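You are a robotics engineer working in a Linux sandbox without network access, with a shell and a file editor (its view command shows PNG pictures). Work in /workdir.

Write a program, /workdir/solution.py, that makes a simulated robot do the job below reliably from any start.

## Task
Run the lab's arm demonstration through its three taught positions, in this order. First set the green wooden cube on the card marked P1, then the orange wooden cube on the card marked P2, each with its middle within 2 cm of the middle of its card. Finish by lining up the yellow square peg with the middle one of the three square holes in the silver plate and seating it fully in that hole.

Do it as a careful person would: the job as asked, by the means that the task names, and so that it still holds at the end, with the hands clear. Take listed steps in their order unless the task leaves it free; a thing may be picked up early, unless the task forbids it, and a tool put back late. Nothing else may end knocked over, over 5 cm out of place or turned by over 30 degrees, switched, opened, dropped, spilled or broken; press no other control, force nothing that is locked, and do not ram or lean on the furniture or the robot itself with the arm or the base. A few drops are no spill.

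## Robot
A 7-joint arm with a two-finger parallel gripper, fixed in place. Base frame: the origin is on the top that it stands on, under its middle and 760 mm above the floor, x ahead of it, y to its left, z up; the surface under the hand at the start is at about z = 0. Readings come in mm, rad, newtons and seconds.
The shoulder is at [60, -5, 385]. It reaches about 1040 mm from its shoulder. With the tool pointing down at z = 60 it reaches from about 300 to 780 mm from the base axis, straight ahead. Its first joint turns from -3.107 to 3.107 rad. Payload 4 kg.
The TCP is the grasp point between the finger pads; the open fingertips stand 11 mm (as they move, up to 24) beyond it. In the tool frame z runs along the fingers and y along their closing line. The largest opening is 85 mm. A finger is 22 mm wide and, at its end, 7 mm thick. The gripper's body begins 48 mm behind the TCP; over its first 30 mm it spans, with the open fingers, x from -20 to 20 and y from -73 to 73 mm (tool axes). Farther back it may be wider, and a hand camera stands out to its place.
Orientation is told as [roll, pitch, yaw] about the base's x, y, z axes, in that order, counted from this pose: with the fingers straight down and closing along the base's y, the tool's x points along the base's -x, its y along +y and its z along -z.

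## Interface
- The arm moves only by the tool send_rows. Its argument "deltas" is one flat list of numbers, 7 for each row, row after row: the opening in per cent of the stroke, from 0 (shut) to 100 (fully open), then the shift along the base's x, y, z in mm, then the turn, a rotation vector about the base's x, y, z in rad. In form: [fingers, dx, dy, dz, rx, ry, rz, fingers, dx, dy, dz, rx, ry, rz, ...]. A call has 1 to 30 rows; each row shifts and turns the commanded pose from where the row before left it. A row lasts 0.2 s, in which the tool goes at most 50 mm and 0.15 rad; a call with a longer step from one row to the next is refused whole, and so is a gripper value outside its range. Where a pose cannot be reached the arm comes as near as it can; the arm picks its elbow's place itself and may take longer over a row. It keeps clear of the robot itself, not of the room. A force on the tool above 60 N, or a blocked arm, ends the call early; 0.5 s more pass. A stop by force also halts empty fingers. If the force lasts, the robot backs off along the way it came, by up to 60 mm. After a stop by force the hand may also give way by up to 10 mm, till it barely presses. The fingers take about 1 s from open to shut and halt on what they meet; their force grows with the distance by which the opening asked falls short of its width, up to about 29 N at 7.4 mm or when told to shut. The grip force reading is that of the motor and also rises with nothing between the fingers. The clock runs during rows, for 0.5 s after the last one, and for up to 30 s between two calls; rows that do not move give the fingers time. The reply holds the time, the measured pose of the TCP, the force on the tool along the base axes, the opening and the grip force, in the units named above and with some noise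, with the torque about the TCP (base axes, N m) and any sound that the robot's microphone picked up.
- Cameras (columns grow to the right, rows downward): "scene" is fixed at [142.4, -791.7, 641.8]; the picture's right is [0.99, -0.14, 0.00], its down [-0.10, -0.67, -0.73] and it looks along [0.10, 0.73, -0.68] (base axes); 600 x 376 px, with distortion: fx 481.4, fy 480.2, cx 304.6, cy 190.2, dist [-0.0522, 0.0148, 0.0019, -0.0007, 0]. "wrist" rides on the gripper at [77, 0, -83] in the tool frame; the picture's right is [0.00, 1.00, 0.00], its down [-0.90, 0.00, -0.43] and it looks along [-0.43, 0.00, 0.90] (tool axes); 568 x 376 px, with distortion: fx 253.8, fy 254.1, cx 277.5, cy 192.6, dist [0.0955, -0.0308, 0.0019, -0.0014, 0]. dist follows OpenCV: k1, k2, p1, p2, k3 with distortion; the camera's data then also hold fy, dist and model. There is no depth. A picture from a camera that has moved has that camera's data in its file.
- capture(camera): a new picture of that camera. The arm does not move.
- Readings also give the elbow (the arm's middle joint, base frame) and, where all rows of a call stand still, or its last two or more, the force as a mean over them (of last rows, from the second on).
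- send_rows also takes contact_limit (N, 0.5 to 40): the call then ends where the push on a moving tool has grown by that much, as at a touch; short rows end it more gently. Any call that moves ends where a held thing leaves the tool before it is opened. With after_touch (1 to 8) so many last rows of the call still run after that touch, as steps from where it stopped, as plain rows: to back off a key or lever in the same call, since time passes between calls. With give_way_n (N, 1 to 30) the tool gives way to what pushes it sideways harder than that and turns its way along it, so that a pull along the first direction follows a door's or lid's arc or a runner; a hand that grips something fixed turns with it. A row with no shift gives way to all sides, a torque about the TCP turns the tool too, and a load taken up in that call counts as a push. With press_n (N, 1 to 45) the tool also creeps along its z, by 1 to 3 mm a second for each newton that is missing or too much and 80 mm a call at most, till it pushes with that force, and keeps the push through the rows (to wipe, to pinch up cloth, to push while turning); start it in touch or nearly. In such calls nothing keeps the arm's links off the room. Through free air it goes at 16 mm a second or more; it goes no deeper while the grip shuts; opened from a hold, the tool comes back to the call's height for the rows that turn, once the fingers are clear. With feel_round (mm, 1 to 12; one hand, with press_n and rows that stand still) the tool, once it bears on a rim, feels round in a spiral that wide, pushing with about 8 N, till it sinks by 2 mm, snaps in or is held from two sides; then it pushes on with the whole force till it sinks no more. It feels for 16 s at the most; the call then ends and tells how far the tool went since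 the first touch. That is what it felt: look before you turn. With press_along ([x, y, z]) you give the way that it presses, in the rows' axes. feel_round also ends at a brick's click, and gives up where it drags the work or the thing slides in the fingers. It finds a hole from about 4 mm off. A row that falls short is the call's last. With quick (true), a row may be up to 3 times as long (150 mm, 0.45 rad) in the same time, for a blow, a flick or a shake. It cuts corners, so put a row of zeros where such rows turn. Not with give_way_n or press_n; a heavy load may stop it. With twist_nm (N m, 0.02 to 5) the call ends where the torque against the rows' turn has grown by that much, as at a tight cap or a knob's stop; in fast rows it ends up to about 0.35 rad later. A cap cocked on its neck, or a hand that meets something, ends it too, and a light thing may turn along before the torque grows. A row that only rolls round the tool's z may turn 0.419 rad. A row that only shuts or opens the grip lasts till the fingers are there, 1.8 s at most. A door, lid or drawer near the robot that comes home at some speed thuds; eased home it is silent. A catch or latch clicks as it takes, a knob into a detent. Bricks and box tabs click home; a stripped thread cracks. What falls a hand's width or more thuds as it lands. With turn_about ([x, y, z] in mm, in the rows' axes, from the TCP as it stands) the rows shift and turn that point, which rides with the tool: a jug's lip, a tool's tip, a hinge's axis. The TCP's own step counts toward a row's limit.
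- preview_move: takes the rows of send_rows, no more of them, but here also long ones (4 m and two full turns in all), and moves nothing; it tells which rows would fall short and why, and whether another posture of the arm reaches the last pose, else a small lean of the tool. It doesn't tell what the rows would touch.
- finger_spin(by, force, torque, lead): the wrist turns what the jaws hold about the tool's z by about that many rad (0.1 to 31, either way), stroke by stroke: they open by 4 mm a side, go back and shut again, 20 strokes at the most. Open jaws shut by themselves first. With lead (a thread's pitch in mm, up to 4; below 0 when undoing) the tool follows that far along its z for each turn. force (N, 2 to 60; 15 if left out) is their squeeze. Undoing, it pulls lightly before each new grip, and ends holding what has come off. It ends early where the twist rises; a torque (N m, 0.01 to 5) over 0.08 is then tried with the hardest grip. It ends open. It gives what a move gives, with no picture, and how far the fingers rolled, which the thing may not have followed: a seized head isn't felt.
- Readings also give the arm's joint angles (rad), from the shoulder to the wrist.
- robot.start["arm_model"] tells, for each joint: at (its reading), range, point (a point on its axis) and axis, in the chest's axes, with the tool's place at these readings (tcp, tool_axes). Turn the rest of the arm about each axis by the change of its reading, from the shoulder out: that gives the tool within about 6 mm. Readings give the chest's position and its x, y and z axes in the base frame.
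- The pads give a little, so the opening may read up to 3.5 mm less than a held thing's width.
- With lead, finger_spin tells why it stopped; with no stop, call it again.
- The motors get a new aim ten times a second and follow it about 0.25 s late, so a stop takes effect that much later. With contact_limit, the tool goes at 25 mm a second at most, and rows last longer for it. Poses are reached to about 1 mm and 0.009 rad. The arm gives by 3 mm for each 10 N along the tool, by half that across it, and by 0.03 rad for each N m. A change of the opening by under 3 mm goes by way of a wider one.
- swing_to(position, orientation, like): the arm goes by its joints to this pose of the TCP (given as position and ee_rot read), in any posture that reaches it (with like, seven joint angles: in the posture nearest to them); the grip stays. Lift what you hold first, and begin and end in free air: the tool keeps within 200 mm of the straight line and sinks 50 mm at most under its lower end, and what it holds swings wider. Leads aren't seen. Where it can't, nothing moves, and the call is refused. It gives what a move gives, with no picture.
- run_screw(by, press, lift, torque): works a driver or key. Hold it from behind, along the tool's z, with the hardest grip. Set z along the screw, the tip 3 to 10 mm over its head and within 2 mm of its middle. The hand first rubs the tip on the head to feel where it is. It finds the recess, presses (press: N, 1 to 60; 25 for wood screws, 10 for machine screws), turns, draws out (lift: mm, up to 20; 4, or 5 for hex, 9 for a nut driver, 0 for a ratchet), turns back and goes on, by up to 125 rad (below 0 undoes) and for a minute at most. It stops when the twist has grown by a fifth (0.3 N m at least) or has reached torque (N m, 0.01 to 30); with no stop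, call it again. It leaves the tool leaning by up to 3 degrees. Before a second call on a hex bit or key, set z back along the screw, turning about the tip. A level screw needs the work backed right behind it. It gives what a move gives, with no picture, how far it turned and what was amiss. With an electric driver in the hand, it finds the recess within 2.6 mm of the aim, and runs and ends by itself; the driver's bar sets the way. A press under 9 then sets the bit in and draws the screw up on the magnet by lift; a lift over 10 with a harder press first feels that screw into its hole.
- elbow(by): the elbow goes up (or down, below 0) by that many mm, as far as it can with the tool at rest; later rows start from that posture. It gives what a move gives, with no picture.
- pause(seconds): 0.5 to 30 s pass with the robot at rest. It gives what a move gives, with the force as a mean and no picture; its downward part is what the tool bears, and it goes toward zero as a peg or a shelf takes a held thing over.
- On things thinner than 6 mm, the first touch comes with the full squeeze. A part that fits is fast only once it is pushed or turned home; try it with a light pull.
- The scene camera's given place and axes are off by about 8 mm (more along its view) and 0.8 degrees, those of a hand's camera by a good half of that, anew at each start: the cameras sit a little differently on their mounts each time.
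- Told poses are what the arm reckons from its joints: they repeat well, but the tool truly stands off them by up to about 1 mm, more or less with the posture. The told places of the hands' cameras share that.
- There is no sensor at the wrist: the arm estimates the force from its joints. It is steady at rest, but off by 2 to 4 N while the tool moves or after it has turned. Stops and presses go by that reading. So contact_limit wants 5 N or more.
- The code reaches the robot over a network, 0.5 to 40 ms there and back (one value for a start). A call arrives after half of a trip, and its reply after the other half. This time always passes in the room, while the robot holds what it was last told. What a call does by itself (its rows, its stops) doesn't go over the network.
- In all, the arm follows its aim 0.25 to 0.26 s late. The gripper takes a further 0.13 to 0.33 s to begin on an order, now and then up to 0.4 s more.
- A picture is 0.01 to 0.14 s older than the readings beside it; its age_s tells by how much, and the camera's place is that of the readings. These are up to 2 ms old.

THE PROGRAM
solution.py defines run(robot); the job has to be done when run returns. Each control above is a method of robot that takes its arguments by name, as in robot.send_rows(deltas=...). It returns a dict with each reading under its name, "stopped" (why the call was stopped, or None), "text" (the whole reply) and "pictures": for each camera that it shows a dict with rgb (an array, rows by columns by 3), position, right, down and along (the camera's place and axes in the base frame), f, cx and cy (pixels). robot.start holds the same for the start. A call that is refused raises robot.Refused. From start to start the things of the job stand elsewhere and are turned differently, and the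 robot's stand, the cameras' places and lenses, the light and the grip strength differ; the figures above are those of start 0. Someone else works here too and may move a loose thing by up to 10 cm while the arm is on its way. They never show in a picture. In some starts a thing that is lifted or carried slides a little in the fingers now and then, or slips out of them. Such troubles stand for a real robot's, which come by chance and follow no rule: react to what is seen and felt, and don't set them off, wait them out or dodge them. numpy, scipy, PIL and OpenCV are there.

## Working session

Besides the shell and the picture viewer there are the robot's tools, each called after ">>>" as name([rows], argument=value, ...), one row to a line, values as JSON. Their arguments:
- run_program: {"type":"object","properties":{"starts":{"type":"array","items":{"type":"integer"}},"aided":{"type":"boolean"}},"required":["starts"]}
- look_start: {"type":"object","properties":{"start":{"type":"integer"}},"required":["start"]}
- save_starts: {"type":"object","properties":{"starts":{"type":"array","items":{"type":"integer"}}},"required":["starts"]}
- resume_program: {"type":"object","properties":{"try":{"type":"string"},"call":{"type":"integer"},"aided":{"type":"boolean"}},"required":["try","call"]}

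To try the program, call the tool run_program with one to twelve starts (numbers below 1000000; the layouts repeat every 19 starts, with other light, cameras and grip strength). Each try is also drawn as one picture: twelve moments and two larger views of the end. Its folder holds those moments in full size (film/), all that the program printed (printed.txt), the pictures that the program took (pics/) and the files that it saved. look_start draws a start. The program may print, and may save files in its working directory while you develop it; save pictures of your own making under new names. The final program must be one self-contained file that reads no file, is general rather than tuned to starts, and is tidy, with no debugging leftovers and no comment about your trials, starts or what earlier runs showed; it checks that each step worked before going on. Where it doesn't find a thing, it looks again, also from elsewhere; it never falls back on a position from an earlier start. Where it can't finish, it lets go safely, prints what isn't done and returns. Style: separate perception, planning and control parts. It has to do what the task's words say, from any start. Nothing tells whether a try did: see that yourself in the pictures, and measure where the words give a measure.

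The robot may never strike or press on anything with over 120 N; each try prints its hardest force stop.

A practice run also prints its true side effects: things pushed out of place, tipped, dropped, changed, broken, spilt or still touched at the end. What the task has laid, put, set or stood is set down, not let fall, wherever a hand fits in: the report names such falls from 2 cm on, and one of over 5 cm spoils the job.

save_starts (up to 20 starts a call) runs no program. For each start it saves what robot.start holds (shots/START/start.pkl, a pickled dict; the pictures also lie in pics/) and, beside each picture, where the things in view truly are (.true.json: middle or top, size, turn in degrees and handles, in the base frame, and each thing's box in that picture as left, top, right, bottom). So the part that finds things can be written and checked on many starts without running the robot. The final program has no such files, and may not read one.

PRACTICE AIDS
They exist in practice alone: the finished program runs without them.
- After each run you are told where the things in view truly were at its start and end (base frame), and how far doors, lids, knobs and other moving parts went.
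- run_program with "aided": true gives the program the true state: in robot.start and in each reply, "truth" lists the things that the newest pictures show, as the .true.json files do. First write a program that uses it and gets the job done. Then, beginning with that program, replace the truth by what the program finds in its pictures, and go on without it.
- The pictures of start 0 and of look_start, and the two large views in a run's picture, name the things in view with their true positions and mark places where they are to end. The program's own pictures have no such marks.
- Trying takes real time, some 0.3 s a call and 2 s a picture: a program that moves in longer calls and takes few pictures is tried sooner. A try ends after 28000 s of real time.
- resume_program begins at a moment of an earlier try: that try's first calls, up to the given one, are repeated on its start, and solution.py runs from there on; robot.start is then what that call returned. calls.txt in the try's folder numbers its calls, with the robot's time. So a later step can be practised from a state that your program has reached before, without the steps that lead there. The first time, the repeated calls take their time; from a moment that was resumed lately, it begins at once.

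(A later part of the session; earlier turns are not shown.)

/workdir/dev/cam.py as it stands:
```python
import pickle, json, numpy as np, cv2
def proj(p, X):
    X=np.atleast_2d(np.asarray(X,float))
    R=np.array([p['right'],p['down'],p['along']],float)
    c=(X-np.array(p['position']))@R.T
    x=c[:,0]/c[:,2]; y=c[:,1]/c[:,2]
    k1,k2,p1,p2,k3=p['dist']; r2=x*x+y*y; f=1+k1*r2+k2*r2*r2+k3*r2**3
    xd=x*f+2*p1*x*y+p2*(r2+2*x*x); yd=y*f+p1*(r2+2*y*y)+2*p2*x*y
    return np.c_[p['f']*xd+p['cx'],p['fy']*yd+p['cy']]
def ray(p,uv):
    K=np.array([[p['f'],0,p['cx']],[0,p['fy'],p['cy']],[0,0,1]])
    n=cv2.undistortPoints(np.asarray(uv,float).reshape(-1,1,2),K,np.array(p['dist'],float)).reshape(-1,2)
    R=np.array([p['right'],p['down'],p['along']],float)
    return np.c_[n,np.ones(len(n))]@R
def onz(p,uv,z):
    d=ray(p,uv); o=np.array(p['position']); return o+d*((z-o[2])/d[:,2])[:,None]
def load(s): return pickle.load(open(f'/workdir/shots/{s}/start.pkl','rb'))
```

View /workdir/dev/o.png

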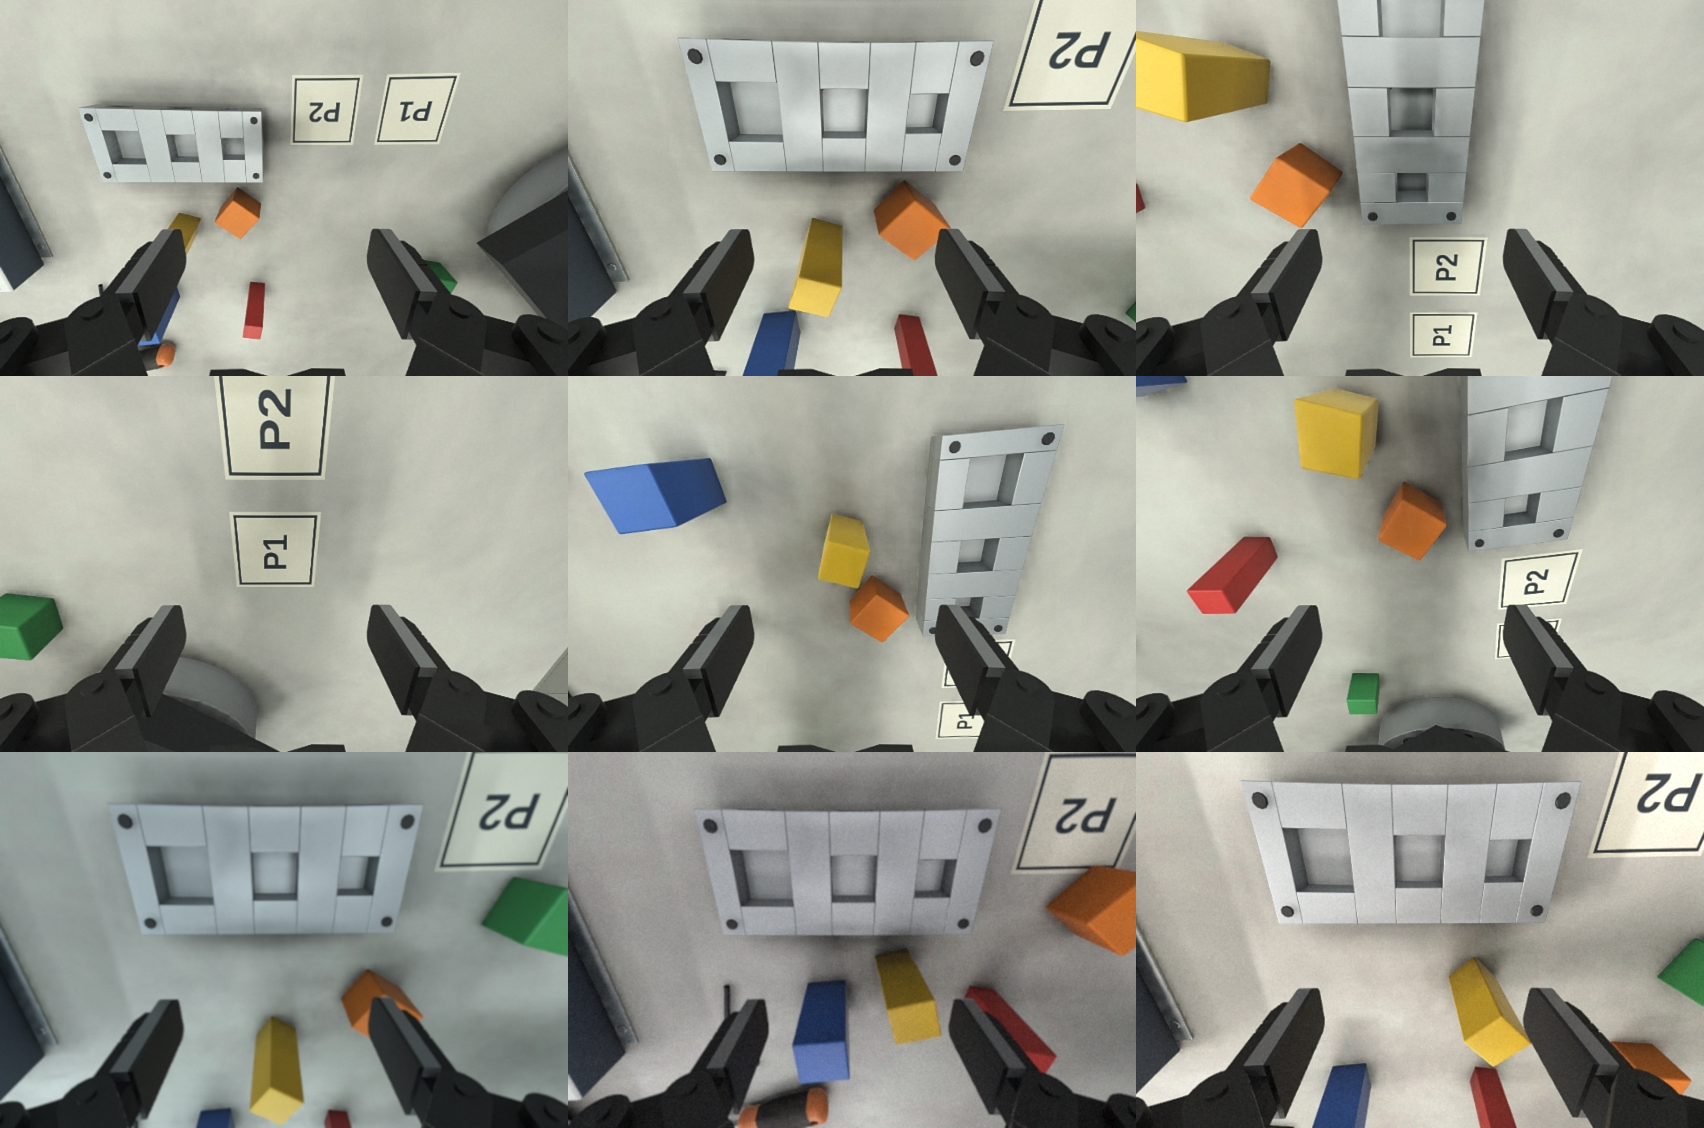

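View /workdir/dev/o2.png

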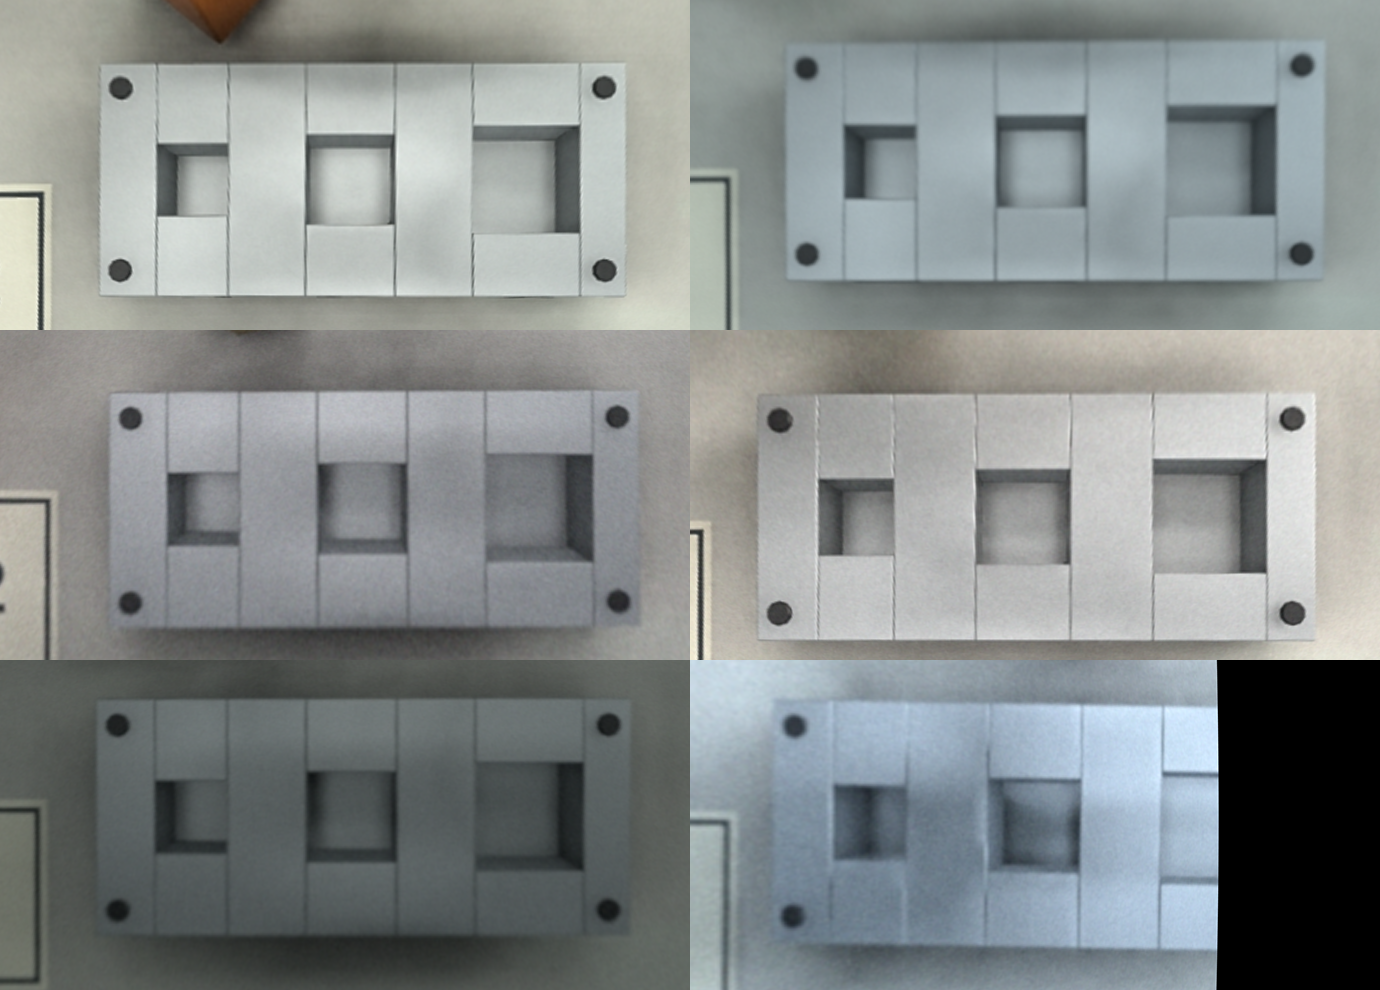

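```bash
cd /workdir/dev; cat > d.py <<'E'
from cam import *
from scipy.optimize import least_squares
from scipy.spatial.transform import Rotation as Rot
from scipy import ndimage as ndi
D={s:pickle.load(open(f'/workdir/runs/008_start{s}/data.pkl','rb')) for s in (0,2,14,15,9,17)}
u=np.array([1,-1,0])/2**.5; v=np.array([1,1,0])/2**.5
def corr(p,m):
    q=dict(p); A=np.array([p['right'],p['down'],p['along']])
    q['position']=p['position']+m[:3]@A; A=Rot.from_rotvec(m[3:]/1000).as_matrix()@A
    q['right'],q['down'],q['along']=A; return q
def samp(p,P):
    uv=proj(p,P.reshape(-1,3)).reshape(*P.shape[:-1],2).astype(np.float32)
    g=p['rgb'].astype(np.float32).mean(2)
    return cv2.remap(g,uv[...,0],uv[...,1],cv2.INTER_CUBIC,borderValue=np.nan)
def dot(p,c,r):
    for it,rad in enumerate((r,7,7)):
        A,B=np.meshgrid(np.arange(-rad,rad+.1,.25),np.arange(-rad,rad+.1,.25))
        g=samp(p,c+A[...,None]*u+B[...,None]*v)
        if np.isnan(g).any(): return None
        if it==0:
            s=ndi.gaussian_filter(g,8)-ndi.gaussian_filter(g,24); i=np.unravel_index(s.argmin(),s.shape); c=c+A[i]*u+B[i]*v
        else:
            ring=np.median(g[(np.hypot(A,B)>5.5)&(np.hypot(A,B)<7)]); lo=np.median(g[np.hypot(A,B)<2])
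            if lo>0.6*ring or np.std(g[(np.hypot(A,B)>5.5)&(np.hypot(A,B)<7)])>0.2*ring: return None
            w=np.clip(((ring+lo)/2-g)/(ring-lo)*3+.5,0,1)*(np.hypot(A,B)<6); c=c+(A*w).sum()/w.sum()*u+(B*w).sum()/w.sum()*v
    return proj(p,c)[0]
def card(p,c,r):
    lines=[]
    for n,t in ((u,v),(v,-u),(-u,-v),(-v,u)):
        S,T=np.meshgrid(np.arange(33-r,33+r,.25),np.linspace(-24,24,13))
        g=samp(p,c+S[...,None]*n+T[...,None]*t)
        if np.isnan(g).any(): return None
        f=ndi.gaussian_filter1d(g,4,axis=1,order=2); k=f[:,1:-1].argmax(1)+1; i=np.arange(13)
        off=S[0,k]+.25*.5*(f[i,k-1]-f[i,k+1])/(f[i,k-1]-2*f[i,k]+f[i,k+1])
        co=np.polyfit(T[:,0],off,1)
        if np.std(np.polyval(co,T[:,0])-off)>.4: return None
        lines.append(((n-co[0]*t)[:2],co[1]))
    return proj(p,[c+np.r_[np.linalg.solve([lines[i][0],lines[(i+1)%4][0]],[lines[i][1],lines[(i+1)%4][1]]),0] for i in range(4)])
SG=np.array([[1,1],[-1,1],[-1,-1],[1,-1]])
def rect(pose,a,b,z):
    c,s=np.cos(pose[2]),np.sin(pose[2]); q=SG*[a,b]@np.array([[c,s],[-s,c]])+pose[:2]; return np.c_[q,np.full(4,z)]
res={}
for s in D:
    m=np.zeros(6); poses=np.array([[74.25,-265.17,-np.pi/4],[144.96,-335.88,-np.pi/4],[280.5,-421,-np.pi/4]]); geo=np.array([33,83,32,26.])
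    for rep in range(2):
        obs=[]
        for tag,r,p,_ in D[s][1]:
            q=corr(p,m)
            for k in (0,1):
                c=card(q,np.r_[poses[k,:2],0],10 if rep==0 else 4)
                if c is not None: obs+=[(p,k,j,c[j],tag) for j in range(4)]
            for j,c in enumerate(rect(poses[2],geo[1],geo[2],geo[3])):
                d=dot(q,c,12 if rep==0 else 7)
                if d is not None: obs.append((p,2,j,d,tag))
        def f(x):
            P=[rect(x[6:9],x[15],x[15],0),rect(x[9:12],x[15],x[15],0),rect(x[12:15],*x[16:19])]
            return np.concatenate([proj(corr(p,x[:6]),P[k][j])[0]-uv for p,k,j,uv,_ in obs])
        o=least_squares(f,np.r_[m,poses.ravel(),geo],loss='soft_l1',f_scale=.3); x=o.x
        m=x[:6];poses=x[6:15].reshape(3,3);geo=x[15:]
    print(s,len(obs),'m',m.round(1),'poses',(poses*[1,1,57.3]).round(2).ravel(),'geo',geo.round(2),'med',np.median(abs(o.fun)).round(2),abs(o.fun).max().round(1))
    res[s]=(m,poses,geo)
ims=[]
for s,i in ((0,1),(15,1),(15,4),(14,3)):
    m,poses,geo=res[s]; p=corr(D[s][1][i][2],m)
    A,B=np.meshgrid(np.arange(-100,100,1/4),np.arange(50,-50,-1/4))
    a=poses[2,2]; uu=np.array([np.cos(a),np.sin(a),0]); vv=np.array([-np.sin(a),np.cos(a),0])
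    g=samp(p,np.r_[poses[2,:2],geo[3]-.5]+A[...,None]*uu+B[...,None]*vv); ims.append(g)
    from scipy.signal import find_peaks
    gx=ndi.gaussian_filter1d(g[260:300].mean(0),2,order=2); print('seams',A[0,find_peaks(gx,height=.15*gx.max())[0]])
    gy=abs(ndi.gaussian_filter1d(g[:,370:410].mean(1),2,order=1)); print('y',B[find_peaks(gy,height=.15*gy.max())[0],0])
p=corr(D[0][1][0][2],res[0][0]); cs=[]
for k in (0,1):
    A,B=np.meshgrid(np.arange(-50,50,1/4),np.arange(50,-50,-1/4)); cs.append(samp(p,np.r_[res[0][1][k,:2],0]+A[...,None]*u+B[...,None]*v))
cv2.imwrite('o.png',np.nan_to_num(np.vstack([ims[0],np.hstack(cs)])).clip(0,255).astype(np.uint8))
E
python3 d.py
```

```text
0 59 m [-0.2  4.2  0.2  4.6 -6.8 -1.5] poses [  74.54 -264.97  -44.98  145.32 -335.52  -45.    283.42 -423.7   -44.94] geo [33.52 82.06 31.02 28.52] med 0.09 0.6
2 58 m [ -0.6  -1.9   1.4  -5.3 -12.6  -6.6] poses [  73.94 -265.4   -44.97  144.65 -335.95  -44.98  282.32 -424.13  -44.98] geo [33.43 81.96 30.99 28.56] med 0.08 0.4
14 57 m [-5.8 -2.3 -2.  -9.3  0.4 -3. ] poses [  73.55 -265.03  -45.04  144.25 -335.78  -44.97  282.21 -424.23  -45.  ] geo [33.51 82.16 31.06 28.49] med 0.11 1.2
15 56 m [-5.   2.6 10.8  5.7 -6.4 -2.5] poses [  74.02 -265.06  -44.93  144.83 -335.73  -44.95  282.55 -423.7   -44.92] geo [33.45 81.82 30.95 28.66] med 0.1 0.3
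9 54 m [-2.3  0.3  2.5  4.2  0.2  1. ] poses [  74.61 -264.62  -44.96  145.51 -335.38  -44.95  282.83 -422.99  -44.91] geo [33.34 81.61 30.85 28.54] med 0.17 0.7
17 57 m [ -2.9  -3.2   4.8   4.  -17.3  12.9] poses [  74.49 -264.89  -44.93  145.27 -335.56  -44.91  283.35 -423.51  -44.88] geo [33.5  81.88 30.95 28.63] med 0.12 0.5
seams [-89.75 -70.   -45.5  -19.    11.5   37.75  74.  ]
y [ 39.5  15.5  10.5 -16.  -39.5]
seams [-89.5  -71.5  -69.5  -45.25 -19.    11.25  37.75  73.75  90.  ]
y [ 39.25  15.25  10.75 -15.75 -39.5 ]
seams [-90.5  -70.25 -46.   -19.25  10.75  37.5   73.5 ]
y [ 40.    15.75 -14.75 -39.5 ]
seams [-89.75 -70.   -45.5  -19.    11.5   37.75  74.  ]
y [ 40.    16.25  -9.75 -15.   -39.75]
```

View /workdir/dev/o.png

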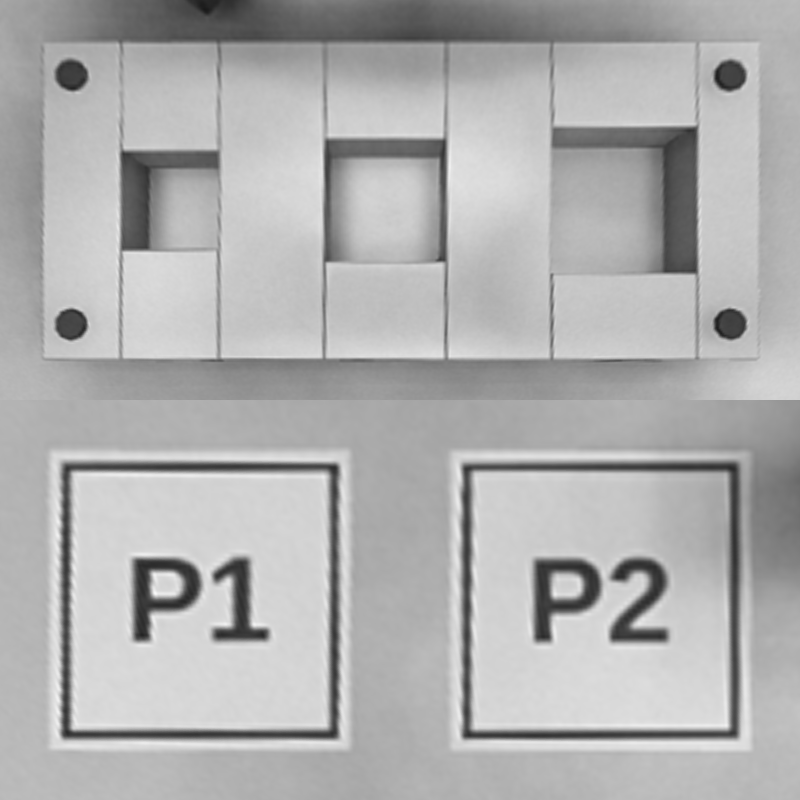

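```bash
cd /workdir/dev; cat > e.py <<'E'
from cam import *
import itertools
def names(T):
    out={};n=0
    for t in T:
        if t['name']=='wooden cube': out[['green','orange'][n]]=t;n+=1
        if t['name']=='square peg': out[{24:'red',30:'yellow',36:'blue'}[t['size'][0]]]=t
    return out
def balance(rgb):
    f=cv2.GaussianBlur(rgb.astype(np.float32),(0,0),0.7); px=f[::4,::4].reshape(-1,3); b=px.mean(1)
    px=px[(b>np.percentile(b,45))&(px.max(1)<250)]
    w=np.median(px/px.mean(1,keepdims=True),axis=0); return f/w/np.median(px.mean(1)),w,np.median(px.mean(1))
if __name__=='__main__':
  st={}
  for s in range(38):
    d=load(s); T=names(json.load(open(f'/workdir/shots/{s}/pics/000_scene.true.json'))['things'])
    for cam,p in d['pictures'].items():
        f,w,b=balance(p['rgb']); hsv=cv2.cvtColor(f.astype(np.float32),cv2.COLOR_RGB2HSV)
        st.setdefault('bg',[]).append([*np.percentile(hsv[...,1][hsv[...,2]>.6],[50,90,95]),b,*w])
        col=((hsv[...,1]>.3)&(hsv[...,2]>.15)).astype(np.uint8); col=cv2.erode(col,np.ones((3,3)))
        for k,t in T.items():
            uv=proj(p,t['centre'])[0]
            if (np.array(t['centre'])-p['position'])@p['along']<50 or not(10<uv[0]<550 and 10<uv[1]<366): continue
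            m=np.zeros_like(col); cv2.circle(m,tuple(int(x) for x in uv),12,1,-1); px=hsv[(m&col)>0]
            if len(px)<100: continue
            h=(px[:,0]+40)%360-40; hm=np.median(h); px=px[abs(h-hm)<9 if k in('red','orange','yellow') else abs(h-hm)<30]; h=(px[:,0]+40)%360-40
            st.setdefault(k,[]).append([*np.percentile(h,[5,50,95]),*np.percentile(px[:,1],[5,50]),*np.percentile(px[:,2],[5,95])])
  for k,v in st.items(): print(k,len(v)); print(np.percentile(v,[0,5,50,95,100],axis=0).round(2))
E
python3 e.py
```

```text
bg 76
[[1.0000e-02 4.0000e-02 5.0000e-02 9.9750e+01 9.2000e-01 9.9000e-01
  9.0000e-01]
 [1.0000e-02 4.0000e-02 6.0000e-02 1.4326e+02 9.5000e-01 1.0000e+00
  9.3000e-01]
 [1.0000e-02 8.0000e-02 9.0000e-02 1.7253e+02 1.0000e+00 1.0100e+00
  9.8000e-01]
 [2.0000e-02 9.0000e-02 1.1000e-01 2.0165e+02 1.0600e+00 1.0300e+00
  1.0300e+00]
 [4.0000e-02 1.0000e-01 1.9000e-01 2.3058e+02 1.0900e+00 1.0300e+00
  1.0700e+00]]
green 54
[[129.18 133.14 134.58   0.4    0.43   0.22   0.56]
 [129.9  133.56 135.32   0.41   0.44   0.31   0.69]
 [133.59 135.35 136.34   0.46   0.5    0.46   0.81]
 [135.63 137.03 138.17   0.5    0.54   0.67   0.87]
 [136.28 137.64 139.85   0.52   0.55   0.83   0.88]]
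orange 62
[[18.41 20.59 21.59  0.52  0.63  0.3   0.62]
 [20.42 22.65 23.62  0.55  0.65  0.43  1.07]
 [22.71 23.84 24.46  0.63  0.68  0.62  1.22]
 [23.84 24.79 25.66  0.68  0.73  1.12  1.32]
 [24.18 25.51 28.67  0.73  0.75  1.17  1.35]]
yellow 69
[[35.48 41.4  42.7   0.4   0.58  0.46  0.71]
 [37.98 41.66 44.04  0.48  0.58  0.51  0.83]
 [42.36 44.15 45.29  0.56  0.68  0.68  1.24]
 [44.04 45.46 47.71  0.66  0.73  1.01  1.37]
 [44.23 46.76 53.33  0.7   0.75  1.23  1.41]]
blue 45
[[218.83 220.56 221.87   0.33   0.49   0.38   0.61]
 [219.61 220.73 222.03   0.39   0.51   0.4    0.63]
 [220.44 221.58 222.91   0.49   0.59   0.55   1.06]
 [221.41 222.39 224.37   0.59   0.65   0.85   1.19]
 [222.13 222.63 224.79   0.6    0.67   1.05   1.22]]
red 45
[[-1.76 -1.23 -0.81  0.39  0.49  0.41  0.61]
 [-1.17 -0.27  1.14  0.43  0.5   0.47  0.63]
 [ 0.15  1.35  2.51  0.51  0.63  0.61  1.06]
 [ 1.08  2.07  4.33  0.6   0.67  0.84  1.18]
 [ 2.03  2.96  5.26  0.61  0.69  1.05  1.2 ]]
```

```bash
mkdir -p /workdir/src; cd /workdir/src; cat > p0_head.py <<'E'
"""Arm demonstration: green cube on card P1, orange cube on card P2, yellow peg in the middle hole.

Lengths are in mm and angles in rad, in the robot's base frame, where the table top is z = 0.
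The parts of this file are geometry, perception, planning, control and the task itself.
"""
import itertools
from dataclasses import dataclass, replace
from functools import cached_property, lru_cache

import cv2
import numpy as np
from scipy import ndimage
from scipy.optimize import least_squares
from scipy.spatial.transform import Rotation

GREEN, ORANGE, YELLOW = "green cube", "orange cube", "yellow peg"
PLATE = "silver plate"

# The loose wooden blocks: hue in degrees, and size when standing.
BLOCKS = {
    GREEN: (135, (40, 40, 40)),
    ORANGE: (24, (40, 40, 40)),
    YELLOW: (44, (30, 30, 75)),
    "red peg": (1, (24, 24, 75)),
    "blue peg": (221, (36, 36, 75)),
}

# The cards: a dark square frame round lettering, given as pen strokes from the card's middle.
CARD_FRAME = 33.5
LETTER_P = [[(-15, -9), (-15, 8.7), (-6, 8.7), (-2.5, 7), (-1.5, 4), (-2.5, 1), (-6, -1), (-15, -1)]]
CARD_STROKES = {
    "P1": LETTER_P + [[(4.5, 6), (10.5, 9), (10.5, -8.5)], [(4.5, -8.5), (16, -8.5)]],
    "P2": LETTER_P + [[(4.5, 5.5), (6, 8.3), (10, 9.3), (13.5, 8.3), (15, 5), (13, 1), (6, -5), (4.5, -8.5),
                       (16, -8.5)]],
}

# The plate, from its middle: four dark screws, and three holes as (place along it, width).
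PLATE_SIZE = (180, 80, 28)
PLATE_SCREWS = (82, 31, 28.6)
PLATE_HOLES = ((-58, 24.5), (-4, 30.5), (56, 36.5))
HOLE_FLOOR = 6.0

E
cat > p1_geometry.py <<'E'

# ---------------------------------------------------------------------------------------------
# Geometry
# ---------------------------------------------------------------------------------------------

UP = np.array([0.0, 0.0, 1.0])
TOOL_DOWN = np.diag([-1.0, 1.0, -1.0])
CORNERS = np.array(list(itertools.product((-1.0, 1.0), repeat=3)))
QUADRANTS = np.array([(1.0, 1.0), (-1.0, 1.0), (-1.0, -1.0), (1.0, -1.0)])


def wrap(angle, period=2 * np.pi):
    return (angle + period / 2) % period - period / 2


def level(angle):
    """The horizontal unit vector at this angle."""
    return np.array([np.cos(angle), np.sin(angle), 0.0])


def about_z(angle):
    c, s = np.cos(angle), np.sin(angle)
    return np.array([[c, -s, 0.0], [s, c, 0.0], [0.0, 0.0, 1.0]])


def about_y(angle):
    c, s = np.cos(angle), np.sin(angle)
    return np.array([[c, 0.0, s], [0.0, 1.0, 0.0], [-s, 0.0, c]])


def flat_distance(a, b):
    return float(np.hypot(a[0] - b[0], a[1] - b[1]))


def rectangle(spot, half_x, half_y, z):
    """The four corners of a level rectangle at spot = (x, y, yaw)."""
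    corners = np.c_[QUADRANTS * (half_x, half_y), np.full(4, z)]
    return corners @ about_z(spot[2]).T + (spot[0], spot[1], 0.0)


@dataclass(frozen=True, eq=False)
class Pose:
    """A tool pose with a level closing line. The hand camera looks toward the heading, which is
    never wrapped, and the fingers lean that way by the pitch."""
    position: np.ndarray
    heading: float
    pitch: float = 0.0

    @cached_property
    def axes(self):
        return about_z(self.heading) @ about_y(-self.pitch) @ TOOL_DOWN

    def shifted(self, shift):
        return replace(self, position=self.position + shift)

    def backed_off(self, distance):
        return self.shifted(-distance * self.axes[:, 2])

    def at_height(self, z):
        return self.shifted((z - self.position[2]) * UP)

    def toward(self, other, part):
        return Pose(self.position + part * (other.position - self.position),
                    self.heading + part * (other.heading - self.heading),
                    self.pitch + part * (other.pitch - self.pitch))

    def turn_to(self, other):
        return float(np.hypot(other.heading - self.heading, other.pitch - self.pitch))


@dataclass(frozen=True, eq=False)
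class Box:
    centre: np.ndarray
    axes: np.ndarray
    half: np.ndarray

    @staticmethod
    def resting(spot, size, floor=0.0):
        return Box(np.array([spot[0], spot[1], floor + size[2] / 2]), about_z(spot[2]), np.array(size) / 2)

    @staticmethod
    def spanning(*ranges):
        ranges = np.array(ranges, float)
        return Box(ranges.mean(axis=1), np.eye(3), np.abs(ranges[:, 1] - ranges[:, 0]) / 2)

    @property
    def corners(self):
        return self.centre + (CORNERS * self.half) @ self.axes.T

    @property
    def yaw(self):
        return float(np.arctan2(self.axes[1, 0], self.axes[0, 0]))

    @property
    def bottom(self):
        return float(self.centre[2] - np.abs(self.axes[2]) @ self.half)

    @property
    def top(self):
        return float(self.centre[2] + np.abs(self.axes[2]) @ self.half)

    def grown(self, margin):
        return replace(self, half=self.half + margin)

    def seen_from(self, position, axes):
        """This box in the frame that has the given position and axes."""
        return Box((self.centre - position) @ axes, axes.T @ self.axes, self.half)

    def carried_by(self, position, axes):
        """This box, given in the frame that has the given position and axes, in the base frame."""
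        return Box(position + axes @ self.centre, axes @ self.axes, self.half)


def stack(boxes):
    return tuple(np.array([getattr(box, field) for box in boxes]) for field in ("centre", "axes", "half"))


def gaps(first, second):
    """The gap between each pair from two stacks of boxes, by separating axes; below 0 they overlap."""
    (centre_a, axes_a, half_a), (centre_b, axes_b, half_b) = first, second
    a, b = half_a[:, None, :, None], half_b[None, :, None, :]
    turn = axes_a.transpose(0, 2, 1)[:, None] @ axes_b[None]
    shift = ((centre_b[None] - centre_a[:, None]) @ axes_a)[..., None]
    size = np.abs(turn)
    faces_a = np.abs(shift[..., 0]) - a[..., 0] - (size * b).sum(axis=3)
    faces_b = np.abs((shift * turn).sum(axis=2)) - b[:, :, 0] - (size * a).sum(axis=2)
    i, j = [1, 2, 0], [2, 0, 1]
    edges = (np.abs(shift[:, :, j] * turn[:, :, i] - shift[:, :, i] * turn[:, :, j])
             - a[:, :, i] * size[:, :, j] - a[:, :, j] * size[:, :, i]
             - b[..., i] * size[..., j] - b[..., j] * size[..., i])
    edges = np.where(size < 0.99, edges / np.sqrt(np.maximum(1 - size ** 2, 0.01)), -np.inf)
    return np.maximum(np.maximum(faces_a, faces_b).max(axis=2), edges.max(axis=(2, 3)))

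E
cat > p2_perception.py <<'E'

# ---------------------------------------------------------------------------------------------
# Perception
# ---------------------------------------------------------------------------------------------

class View:
    """A picture with its camera model. The mount is the camera's offset from its told place:
    a shift and a rotation vector, both in the camera's own axes."""

    def __init__(self, picture, mount=np.zeros(6)):
        self.picture = picture
        told = np.array([picture["right"], picture["down"], picture["along"]], float)
        self.position = np.array(picture["position"], float) + mount[:3] @ told
        self.axes = Rotation.from_rotvec(mount[3:]).as_matrix() @ told
        self.focal = np.array([picture["f"], picture.get("fy", picture["f"])])
        self.middle = np.array([picture["cx"], picture["cy"]])
        self.distortion = np.array(picture.get("dist", np.zeros(5)), float)
        self.shape = picture["rgb"].shape[:2]

    @cached_property
    def rgb(self):
        """The picture, scaled so that the grey table is about 1 in each channel."""
        image = cv2.GaussianBlur(self.picture["rgb"].astype(np.float32), (0, 0), 0.6)
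        pixels = image[::4, ::4].reshape(-1, 3) + 1
        pixels = pixels[pixels.mean(axis=1) >= np.percentile(pixels.mean(axis=1), 45)]
        brightness = pixels.mean(axis=1, keepdims=True)
        return image / (np.median(pixels / brightness, axis=0) * np.median(brightness))

    @cached_property
    def hsv(self):
        return cv2.cvtColor(self.rgb, cv2.COLOR_RGB2HSV)

    @cached_property
    def grey(self):
        return self.rgb.mean(axis=2)

    @cached_property
    def coloured(self):
        return (self.hsv[..., 1] > 0.28) & (self.hsv[..., 2] > 0.15)

    @cached_property
    def covered(self):
        """Pixels of dark or coloured things, any of which may hide a part of a block."""
        return cv2.dilate((self.coloured | (self.grey < 0.42)).astype(np.uint8), np.ones((3, 3))) > 0

    def pinhole(self, points):
        """Where the points fall in an ideal picture of focal length 1."""
        local = (points - self.position) @ self.axes.T
        return local[..., :2] / np.maximum(local[..., 2:], 1e-3)

    def project(self, points):
        x, y = np.moveaxis(np.clip(self.pinhole(points), -1.6, 1.6), -1, 0)
        k1, k2, p1, p2, k3 = self.distortion
        r2 = x * x + y * y
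        gain = 1 + r2 * (k1 + r2 * (k2 + r2 * k3))
        bent = np.stack([x * gain + 2 * p1 * x * y + p2 * (r2 + 2 * x * x),
                         y * gain + p1 * (r2 + 2 * y * y) + 2 * p2 * x * y], axis=-1)
        return bent * self.focal + self.middle

    def undistort(self, pixels):
        bent = (np.reshape(pixels, (-1, 1, 2)) - self.middle) / self.focal
        return cv2.undistortPoints(bent, np.eye(3), self.distortion).reshape(-1, 2)

    def on_plane(self, pixels, z):
        """Where the pixels' rays meet the level plane at this height (far away, if they never do)."""
        ideal = self.undistort(pixels)
        rays = np.c_[ideal, np.ones(len(ideal))] @ self.axes
        return self.position + rays * (z - self.position[2]) / np.minimum(rays[:, 2:], -1e-3)

    def pixel_size(self, point):
        return float(np.linalg.norm(point - self.position) / self.focal[0])

    def sample(self, image, pixels):
        """The image at these pixels; NaN outside it."""
        return cv2.remap(image, pixels.astype(np.float32), None, cv2.INTER_LINEAR, borderValue=(np.nan,) * 3)

    def from_above(self, spot, z, xs, ys):
        """The grey picture as it falls on a level grid at spot = (x, y, yaw); rows follow ys."""
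        x, y = np.meshgrid(xs, ys)
        points = (spot[0], spot[1], z) + x[..., None] * level(spot[2]) + y[..., None] * level(spot[2] + np.pi / 2)
        return self.sample(self.grey, self.project(points))

    def silhouette(self, box):
        """The mask of a box in this picture, and its whole area in pixels."""
        hull = cv2.convexHull(self.project(box.corners).astype(np.float32))
        mask = np.zeros(self.shape, np.uint8)
        cv2.fillConvexPoly(mask, np.round(hull * 16).astype(np.int32), 1, shift=4)
        return mask > 0, max(cv2.contourArea(hull), 1.0)


def grid(half, step):
    return np.arange(-round(half / step), round(half / step) + 1) * step


# Blocks: a box of the known size is fitted to the outline of each patch of the block's colour.

@dataclass(frozen=True, eq=False)
class Sighting:
    box: Box
    misfit: float  # between the patch's outline and the box's, in pixels
    shown: float  # the part of the box's silhouette that has the block's colour
    doubt: float  # how far off the box may be


class Patch:
    """A connected area of one colour, with its outline to a fraction of a pixel."""

    def __init__(self, view, mask, hue):
        self.view, self.mask = view, mask
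        contours, _ = cv2.findContours(mask.astype(np.uint8), cv2.RETR_EXTERNAL, cv2.CHAIN_APPROX_NONE)
        contour = max(contours, key=len)[:, 0].astype(float)
        along = ndimage.gaussian_filter1d(contour, 2, axis=0, order=1, mode="wrap")
        outward = along[:, ::-1] * (-1, 1) / np.maximum(np.linalg.norm(along, axis=1, keepdims=True), 1e-6)
        steps = np.arange(-3, 4.6, 0.5)
        pixels = contour[:, None] + steps[:, None] * outward[:, None]
        tint = np.cos(np.radians(hue - np.array([0, 120, 240])))
        profile = np.nan_to_num(view.sample(view.rgb, pixels)) @ tint
        inside, outside = profile[:, :3].mean(axis=1), profile[:, -3:].mean(axis=1)
        share = (profile - outside[:, None]) / np.maximum(inside - outside, 1e-3)[:, None]
        edge = steps[0] - 0.25 + 0.5 * np.clip(2 * share - 0.5, 0, 1).sum(axis=1)
        beyond = view.sample(view.covered.astype(np.float32), pixels[:, -2:])
        self.free = (beyond < 0.5).all(axis=1)
        self.outline = view.undistort(contour + np.where(self.free, edge, 0)[:, None] * outward)

    def misses(self, box):
        """How far each outline point lies outside the box's silhouette, in pixels. Where the
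        block may go on behind something else, lying inside is no miss."""
        hull = cv2.convexHull(self.view.pinhole(box.corners).astype(np.float32), returnPoints=False)
        hull = self.view.pinhole(box.corners)[hull[:, 0]]
        normals = (np.roll(hull, -1, axis=0) - hull)[:, ::-1] * (1, -1)
        normals /= np.maximum(np.linalg.norm(normals, axis=1, keepdims=True), 1e-9)
        beyond = (self.outline @ normals.T - (hull * normals).sum(axis=1)).max(axis=1) * self.view.focal[0]
        return np.where(self.free, beyond, np.maximum(beyond, 0))

    def fit(self, make_box, guesses, scales, pull=0.02):
        """The best box among those that make_box gives, searched for from each guess."""
        def solve(guess):
            return least_squares(lambda x: np.r_[self.misses(make_box(guess + x * scales)), pull * x],
                                 np.zeros(len(guess)), loss="soft_l1", f_scale=0.5, ftol=1e-4, max_nfev=30)
        guess, best = min(((guess, solve(guess)) for guess in guesses), key=lambda pair: pair[1].cost)
        return make_box(guess + best.x * scales)

    def judge(self, box):
        """The sighting of this box, or None if the patch does not look like it."""
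        silhouette, area = self.view.silhouette(box)
        shown = min((silhouette & self.mask).sum() / area, 1.0)
        bare = (silhouette & ~self.view.covered).sum() / area
        misses = np.abs(self.misses(box))
        if shown < 0.3 or bare > 0.2 or self.free.mean() < 0.25:
            return None
        misfit = float(max(np.percentile(misses[self.free], 75), np.percentile(misses, 90) / 2))
        pixel = self.view.pixel_size(box.centre)
        if misfit > max(0.8, 1.0 / pixel):
            return None
        return Sighting(box, misfit, shown, pixel * (0.5 + misfit) / (shown * self.free.mean()) ** 2)


def find_patches(view, name):
    hue = BLOCKS[name][0]
    reach = 25 if hue > 90 else 10
    mask = view.coloured & (np.abs(wrap(view.hsv[..., 0] - hue, 360)) < reach)
    mask = cv2.morphologyEx(mask.astype(np.uint8), cv2.MORPH_OPEN, np.ones((3, 3)))
    count, labels, stats, _ = cv2.connectedComponentsWithStats(mask)
    areas = stats[:, cv2.CC_STAT_AREA]
    return [Patch(view, labels == label, hue) for label in range(1, count) if areas[label] >= 60]


def find_block(view, name, floors=(0.0,)):
    """All sightings of a block that stands or lies on one of these floors."""
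    size = BLOCKS[name][1]
    sightings = []
    for patch in find_patches(view, name):
        rows, columns = np.nonzero(patch.mask)
        options = []
        for stance, floor in itertools.product({size, size[::-1]}, floors):
            middle = view.on_plane([columns.mean(), rows.mean()], floor + stance[2] / 2)[0]
            filled = len(rows) * view.pixel_size(middle) ** 2 / (size[0] * size[2])
            if np.hypot(*middle[:2]) > 1000 or not 0.3 < filled < 8:
                continue
            yaws = np.arange(0, np.pi / 2 if stance[0] == stance[1] else np.pi, np.pi / 6)
            box = patch.fit(lambda spot: Box.resting(spot, stance, floor),
                            [np.r_[middle[:2], yaw] for yaw in yaws], np.array([1, 1, 0.03]))
            options.append(patch.judge(box))
        options = [option for option in options if option]
        if options:
            sightings.append(min(options, key=lambda option: option.misfit / option.shown))
    return sightings


# Fixtures: the cards and the plate are found by their dark markings, seen from above.

def markings(image, step):
    """How much darker than its surroundings each point of a view from above is."""
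    valid = ~np.isnan(image)
    image = np.log(np.where(valid, image, 0.0) + 0.1).astype(np.float32)
    width = int(12 / step) // 2 * 2 + 1
    dark = cv2.morphologyEx(image, cv2.MORPH_BLACKHAT, np.ones((width, width), np.uint8))
    return np.minimum(dark, 0.8) * valid


@lru_cache(maxsize=None)
def pattern(name, yaw, step):
    """The markings of a fixture as they should look from above, and the area that they lie in."""
    half = 100 if name == PLATE else 50
    fine = 0.5
    axis = grid(half, step)
    canvas = np.zeros((2, len(grid(axis[-1], fine)), len(grid(axis[-1], fine))), np.float32)

    def place(points):
        return np.round((np.array(points) @ about_z(yaw)[:2, :2].T + axis[-1]) / fine).astype(np.int32)

    def draw(points, width, weight, closed=False):
        cv2.polylines(canvas[0], [place(points)], closed, weight, int(width / fine))

    if name == PLATE:
        for along, width in PLATE_HOLES:
            cv2.fillConvexPoly(canvas[0], place(QUADRANTS * width / 2 + (along, 0)), 0.15)
            draw(QUADRANTS * (width / 2 - 2) + (along, 0), 4, 0.35, closed=True)
        for screw in QUADRANTS * PLATE_SCREWS[:2]:
            draw([screw, screw], 8, 1.0)
        cv2.fillConvexPoly(canvas[1], place(QUADRANTS * PLATE_SIZE[:2] / 2), 1.0)
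    else:
        draw(QUADRANTS * CARD_FRAME, 2.5, 0.8, closed=True)
        for stroke in CARD_STROKES[name]:
            draw(stroke, 3.5, 1.0)
        cv2.fillConvexPoly(canvas[1], place(QUADRANTS * (CARD_FRAME + 3.5)), 1.0)
    picks = np.round((axis + axis[-1]) / fine).astype(int)
    ink, area = (cv2.GaussianBlur(layer, (0, 0), 0.7 * step / fine)[np.ix_(picks, picks)] for layer in canvas)
    area = (area > 0.5).astype(np.float32)
    ink = (ink - ink[area > 0].mean()) * area
    return ink / np.linalg.norm(ink), area


def match(marks, name, yaw, step):
    """The correlation of a fixture's pattern with the markings, for each place of its middle."""
    ink, area = pattern(name, round(float(yaw), 3), step)
    total, squares = (cv2.filter2D(layer, -1, area) for layer in (marks, marks ** 2))
    spread = np.maximum(squares - total ** 2 / area.sum(), 0) + area.sum() * 0.02 ** 2
    return cv2.filter2D(marks, -1, ink) / np.sqrt(spread)


def best_match(view, name, around, reach, yaws, step):
    """The score and the spot (x, y, yaw) at which a fixture fits best within reach of a point."""
    rim = 100 if name == PLATE else 50
    axis = grid(reach + rim, step)
    image = view.from_above((*around[:2], 0), PLATE_SIZE[2] if name == PLATE else 0, axis, axis)
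    marks = cv2.GaussianBlur(markings(image, step), (0, 0), 0.7)
    inside = np.abs(axis) <= reach
    results = []
    for yaw in yaws:
        scores = match(marks, name, yaw, step)[np.ix_(inside, inside)]
        row, column = np.unravel_index(scores.argmax(), scores.shape)
        results.append((float(scores.max()), np.r_[around[:2] + axis[inside][[column, row]], yaw]))
    return max(results, key=lambda result: result[0])


def find_fixture(view, name, around, reach):
    """The spot of a card or of the plate within reach of a point, or None."""
    yaws = np.radians(np.arange(0, 360, 5))
    _, spot = best_match(view, name, around, reach, yaws, 2.5)
    near = np.radians(np.arange(-4, 5))
    turns = (0, np.pi) if name == PLATE else np.arange(4) * np.pi / 2
    score, spot = best_match(view, name, spot, 6, [spot[2] + turn + a for turn in turns for a in near], 1.0)
    return score, spot


def locate_screw(view, guess, reach):
    """The middle of the dark round screw head near a point, or None."""
    axis = grid(reach, 0.5)
    image = view.from_above((*guess[:2], 0), guess[2], axis, axis)
    if np.isnan(image).any():
        return None
    darkness = ndimage.gaussian_filter(image, 12) - ndimage.gaussian_filter(image, 4)
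    row, column = np.unravel_index(darkness.argmax(), image.shape)
    middle = guess + (axis[column], axis[row], 0)
    axis = grid(7, 0.25)
    x, y = np.meshgrid(axis, axis)
    radius = np.hypot(x, y)
    for _ in range(2):
        image = view.from_above((*middle[:2], 0), middle[2], axis, axis)
        ring, head = image[(radius > 6) & (radius < 7)], np.median(image[radius < 2])
        light = np.median(ring)
        if not (head < 0.65 * light and ring.std() < 0.15 * light):
            return None
        weight = np.clip(2 - 3 * (image - head) / (light - head), 0, 1) * (radius < 6)
        middle = middle + np.array([(x * weight).sum(), (y * weight).sum(), 0]) / weight.sum()
    return middle


def locate_frame(view, spot, reach):
    """The four corners of a card's dark frame near this spot, or None."""
    across, along = CARD_FRAME + grid(reach, 0.25), np.linspace(-24, 24, 13)
    sides = []
    for yaw in spot[2] + np.arange(4) * np.pi / 2:
        image = view.from_above((*spot[:2], yaw), 0, across, along)
        if np.isnan(image).any():
            return None
        ridge = ndimage.gaussian_filter1d(image, 4, axis=1, order=2)
        weight = np.clip(ridge - 0.6 * ridge.max(axis=1, keepdims=True), 0, None) + 1e-12
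        offsets = weight @ across / weight.sum(axis=1)
        slope, offset = np.polyfit(along, offsets, 1)
        if np.std(offsets - slope * along - offset) > 0.5 or abs(slope) > 0.1:
            return None
        sides.append(np.r_[(level(yaw) - slope * level(yaw + np.pi / 2))[:2], offset])
    pairs = [np.array([sides[k], sides[(k + 1) % 4]]) for k in range(4)]
    return np.array([np.r_[spot[:2] + np.linalg.solve(pair[:, :2], pair[:, 2]), 0] for pair in pairs])


def landmarks(name, spot):
    return rectangle(spot, *(PLATE_SCREWS if name == PLATE else (CARD_FRAME, CARD_FRAME, 0)))


def sight_landmarks(view, name, spot, reach):
    """The pixels of a fixture's four landmarks near this spot; NaN for those that do not show."""
    if name == PLATE:
        points = [locate_screw(view, screw, reach + 4) for screw in landmarks(name, spot)]
    else:
        points = locate_frame(view, spot, reach)
        points = [None] * 4 if points is None else points
    return np.array([(np.nan, np.nan) if point is None else view.project(point) for point in points])


def adjust(sights, mount, spots, free_mount=True):
    """The camera mount and the fixtures' spots that best explain sights of their landmarks,
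    each given as (picture, fixture, pixels)."""
    names = sorted({name for _, name, _ in sights})
    usual = np.array([6, 6, 6, 0.01, 0.01, 0.01])

    def unpack(x):
        moved = {name: spots[name] + x[6 + 3 * k:9 + 3 * k] * (1, 1, 0.01) for k, name in enumerate(names)}
        return mount + x[:6] * usual * free_mount, {**spots, **moved}

    def errors(x):
        new_mount, new_spots = unpack(x)
        misses = [View(picture, new_mount).project(landmarks(name, new_spots[name])) - pixels
                  for picture, name, pixels in sights]
        return np.r_[np.nan_to_num(np.ravel(misses)), 0.2 * new_mount / usual, 1e-3 * x]

    return unpack(least_squares(errors, np.zeros(6 + 3 * len(names)), loss="soft_l1", f_scale=0.3).x)

E
cat > ../dev/build.sh <<'E'
cd /workdir/src; cat p[0-9]_*.py > /workdir/dev/sol.py
E
sh ../dev/build.sh; cd ../dev; cat > t1.py <<'E'
import sys,time,json
from sol import *
from cam import load
from e import names
M={'green':GREEN,'orange':ORANGE,'yellow':YELLOW,'red':'red peg','blue':'blue peg'}
t0=time.time(); errs={'scene':[],'wrist':[]}
for s in range(38):
    d=load(s); T=names(json.load(open(f'/workdir/shots/{s}/pics/000_wrist.true.json'))['things']); T.update(names(json.load(open(f'/workdir/shots/{s}/pics/000_scene.true.json'))['things']))
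    for cam in ('scene','wrist'):
        v=View(d['pictures'][cam])
        for k,t in T.items():
            S=find_block(v,M[k]); ok=False
            for x in S:
                e=flat_distance(x.box.centre,t['centre']); ye=np.degrees(wrap(x.box.yaw-np.radians(t['yaw']),np.pi/2))
                if e>40 or abs(x.box.top-t['size'][2])>1: print(s,cam,k,'FALSE',x.box.centre.round(),'misfit %.2f shown %.2f doubt %.1f e %.0f'%(x.misfit,x.shown,x.doubt,e))
                else: ok=True; errs[cam].append((e,abs(ye),x.misfit,x.shown,x.doubt))
            if not ok and cam=='scene' and k in('green','orange','yellow'): print(s,cam,k,'MISSED')
for c in errs: print(c,len(errs[c]));print(np.percentile(errs[c],[0,5,50,95,100],axis=0).round(2))
print(time.time()-t0)
E
python3 t1.py
```

```text
0 scene green MISSED
0 scene orange MISSED
0 scene yellow MISSED
0 scene blue FALSE [ 512. -277.   18.] misfit 0.51 shown 0.99 doubt 1.9 e 33
1 scene green MISSED
3 scene green MISSED
5 scene green MISSED
6 scene blue FALSE [ 409. -898.   38.] misfit 0.79 shown 1.00 doubt 3.8 e 488
6 wrist yellow FALSE [ 404. -363.   15.] misfit 0.69 shown 1.00 doubt 2.4 e 21
8 scene green MISSED
9 scene green MISSED
10 scene green MISSED
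10 scene orange MISSED
11 scene green MISSED
11 scene orange MISSED
12 scene green MISSED
12 scene blue FALSE [ 535. -255.   18.] misfit 0.61 shown 1.00 doubt 2.6 e 26
13 scene green MISSED
13 scene orange MISSED
14 scene green MISSED
14 scene orange MISSED
16 scene green MISSED
17 scene green MISSED
18 scene green MISSED
19 scene green MISSED
19 scene orange MISSED
19 scene yellow MISSED
21 scene green MISSED
21 scene red FALSE [ 457. -133.   12.] misfit 0.41 shown 1.00 doubt 2.1 e 41
22 scene green MISSED
22 scene orange MISSED
25 scene green MISSED
25 scene yellow MISSED
25 wrist yellow FALSE [ 411. -361.   15.] misfit 0.35 shown 0.58 doubt 12.1 e 28
27 scene green MISSED
27 scene yellow FALSE [ 277. -117.   15.] misfit 0.36 shown 0.99 doubt 2.7 e 9
27 scene yellow MISSED
28 scene orange MISSED
29 scene green MISSED
29 scene orange MISSED
30 scene green MISSED
31 scene green MISSED
31 scene red FALSE [ 416. -181.   12.] misfit 0.49 shown 0.84 doubt 4.0 e 8
35 scene green MISSED
35 scene orange MISSED
36 scene green MISSED
36 scene orange MISSED
36 scene yellow MISSED
scene 118
[[ 0.7   0.1   0.23  0.61  1.36]
 [ 2.34  0.61  0.3   0.85  1.56]
 [11.94  4.71  0.51  0.97  2.48]
 [26.49 14.96  0.76  1.    5.37]
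 [32.66 26.66  0.8   1.   12.45]]
wrist 65
[[1.400e-01 2.000e-02 1.400e-01 4.400e-01 9.900e-01]
 [1.160e+00 7.000e-02 2.000e-01 6.200e-01 1.300e+00]
 [5.200e+00 2.840e+00 5.100e-01 9.600e-01 2.370e+00]
 [1.238e+01 9.730e+00 7.700e-01 1.000e+00 9.730e+00]
 [1.345e+01 1.787e+01 7.900e-01 1.000e+00 3.353e+01]]
15.580316543579102
```

```bash
cd /workdir/dev; cat > t2.py <<'E'
from sol import *
from cam import load
ims=[]
for s,cam,name in ((0,'scene',GREEN),(0,'scene',YELLOW),(12,'wrist',GREEN),(15,'wrist',YELLOW)):
    v=View(load(s)['pictures'][cam])
    P=max(find_patches(v,name),key=lambda p:p.mask.sum())
    r,c=np.nonzero(P.mask); size=BLOCKS[name][1]
    mid=v.on_plane([c.mean(),r.mean()],size[2]/2)[0]
    if name==GREEN and s==0: pass
    box=P.fit(lambda sp:Box.resting(sp,size),[np.r_[mid[:2],y] for y in (0,.5,1)],np.array([1,1,.03]))
    K=4; im=cv2.resize(v.picture['rgb'][:,:,::-1],None,fx=K,fy=K,interpolation=cv2.INTER_CUBIC)
    uv=v.project(v.position+np.c_[P.outline,np.ones(len(P.outline))]@v.axes*100)
    for q,f in zip(uv,P.free): cv2.circle(im,tuple(((q+.5)*K).astype(int).tolist()),1,(255,0,0) if f else (0,0,255),-1)
    cv2.polylines(im,[cv2.convexHull(((v.project(box.corners)+.5)*K).astype(np.int32))],True,(255,0,255),1)
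    im=cv2.copyMakeBorder(im,200,200,200,200,0); y,x=int(r.mean()*K),int(c.mean()*K); ims.append(im[y:y+400,x:x+400]); print(box.centre,np.degrees(box.yaw),np.percentile(P.misses(box),[5,25,50,75,95]).round(2))
cv2.imwrite('o.png',np.hstack(ims))
E
python3 t2.py
```

```text
[200.49240745 -45.55441103  20.        ] 22.400218898499226 [-1.76 -1.14 -0.41 -0.16  0.12]
[1124.3258945   385.99552744   37.5       ] -0.4201722379436827 [ 0.    6.16 10.6  16.98 25.2 ]
[ 130.15512603 -156.83382058   20.        ] 4.569052022425867 [-1.86 -0.94 -0.66 -0.02  0.  ]
[ 311.04363684 -309.84722328   37.5       ] -0.6399187803376396 [-0.57 -0.18  0.    0.13  0.48]
```

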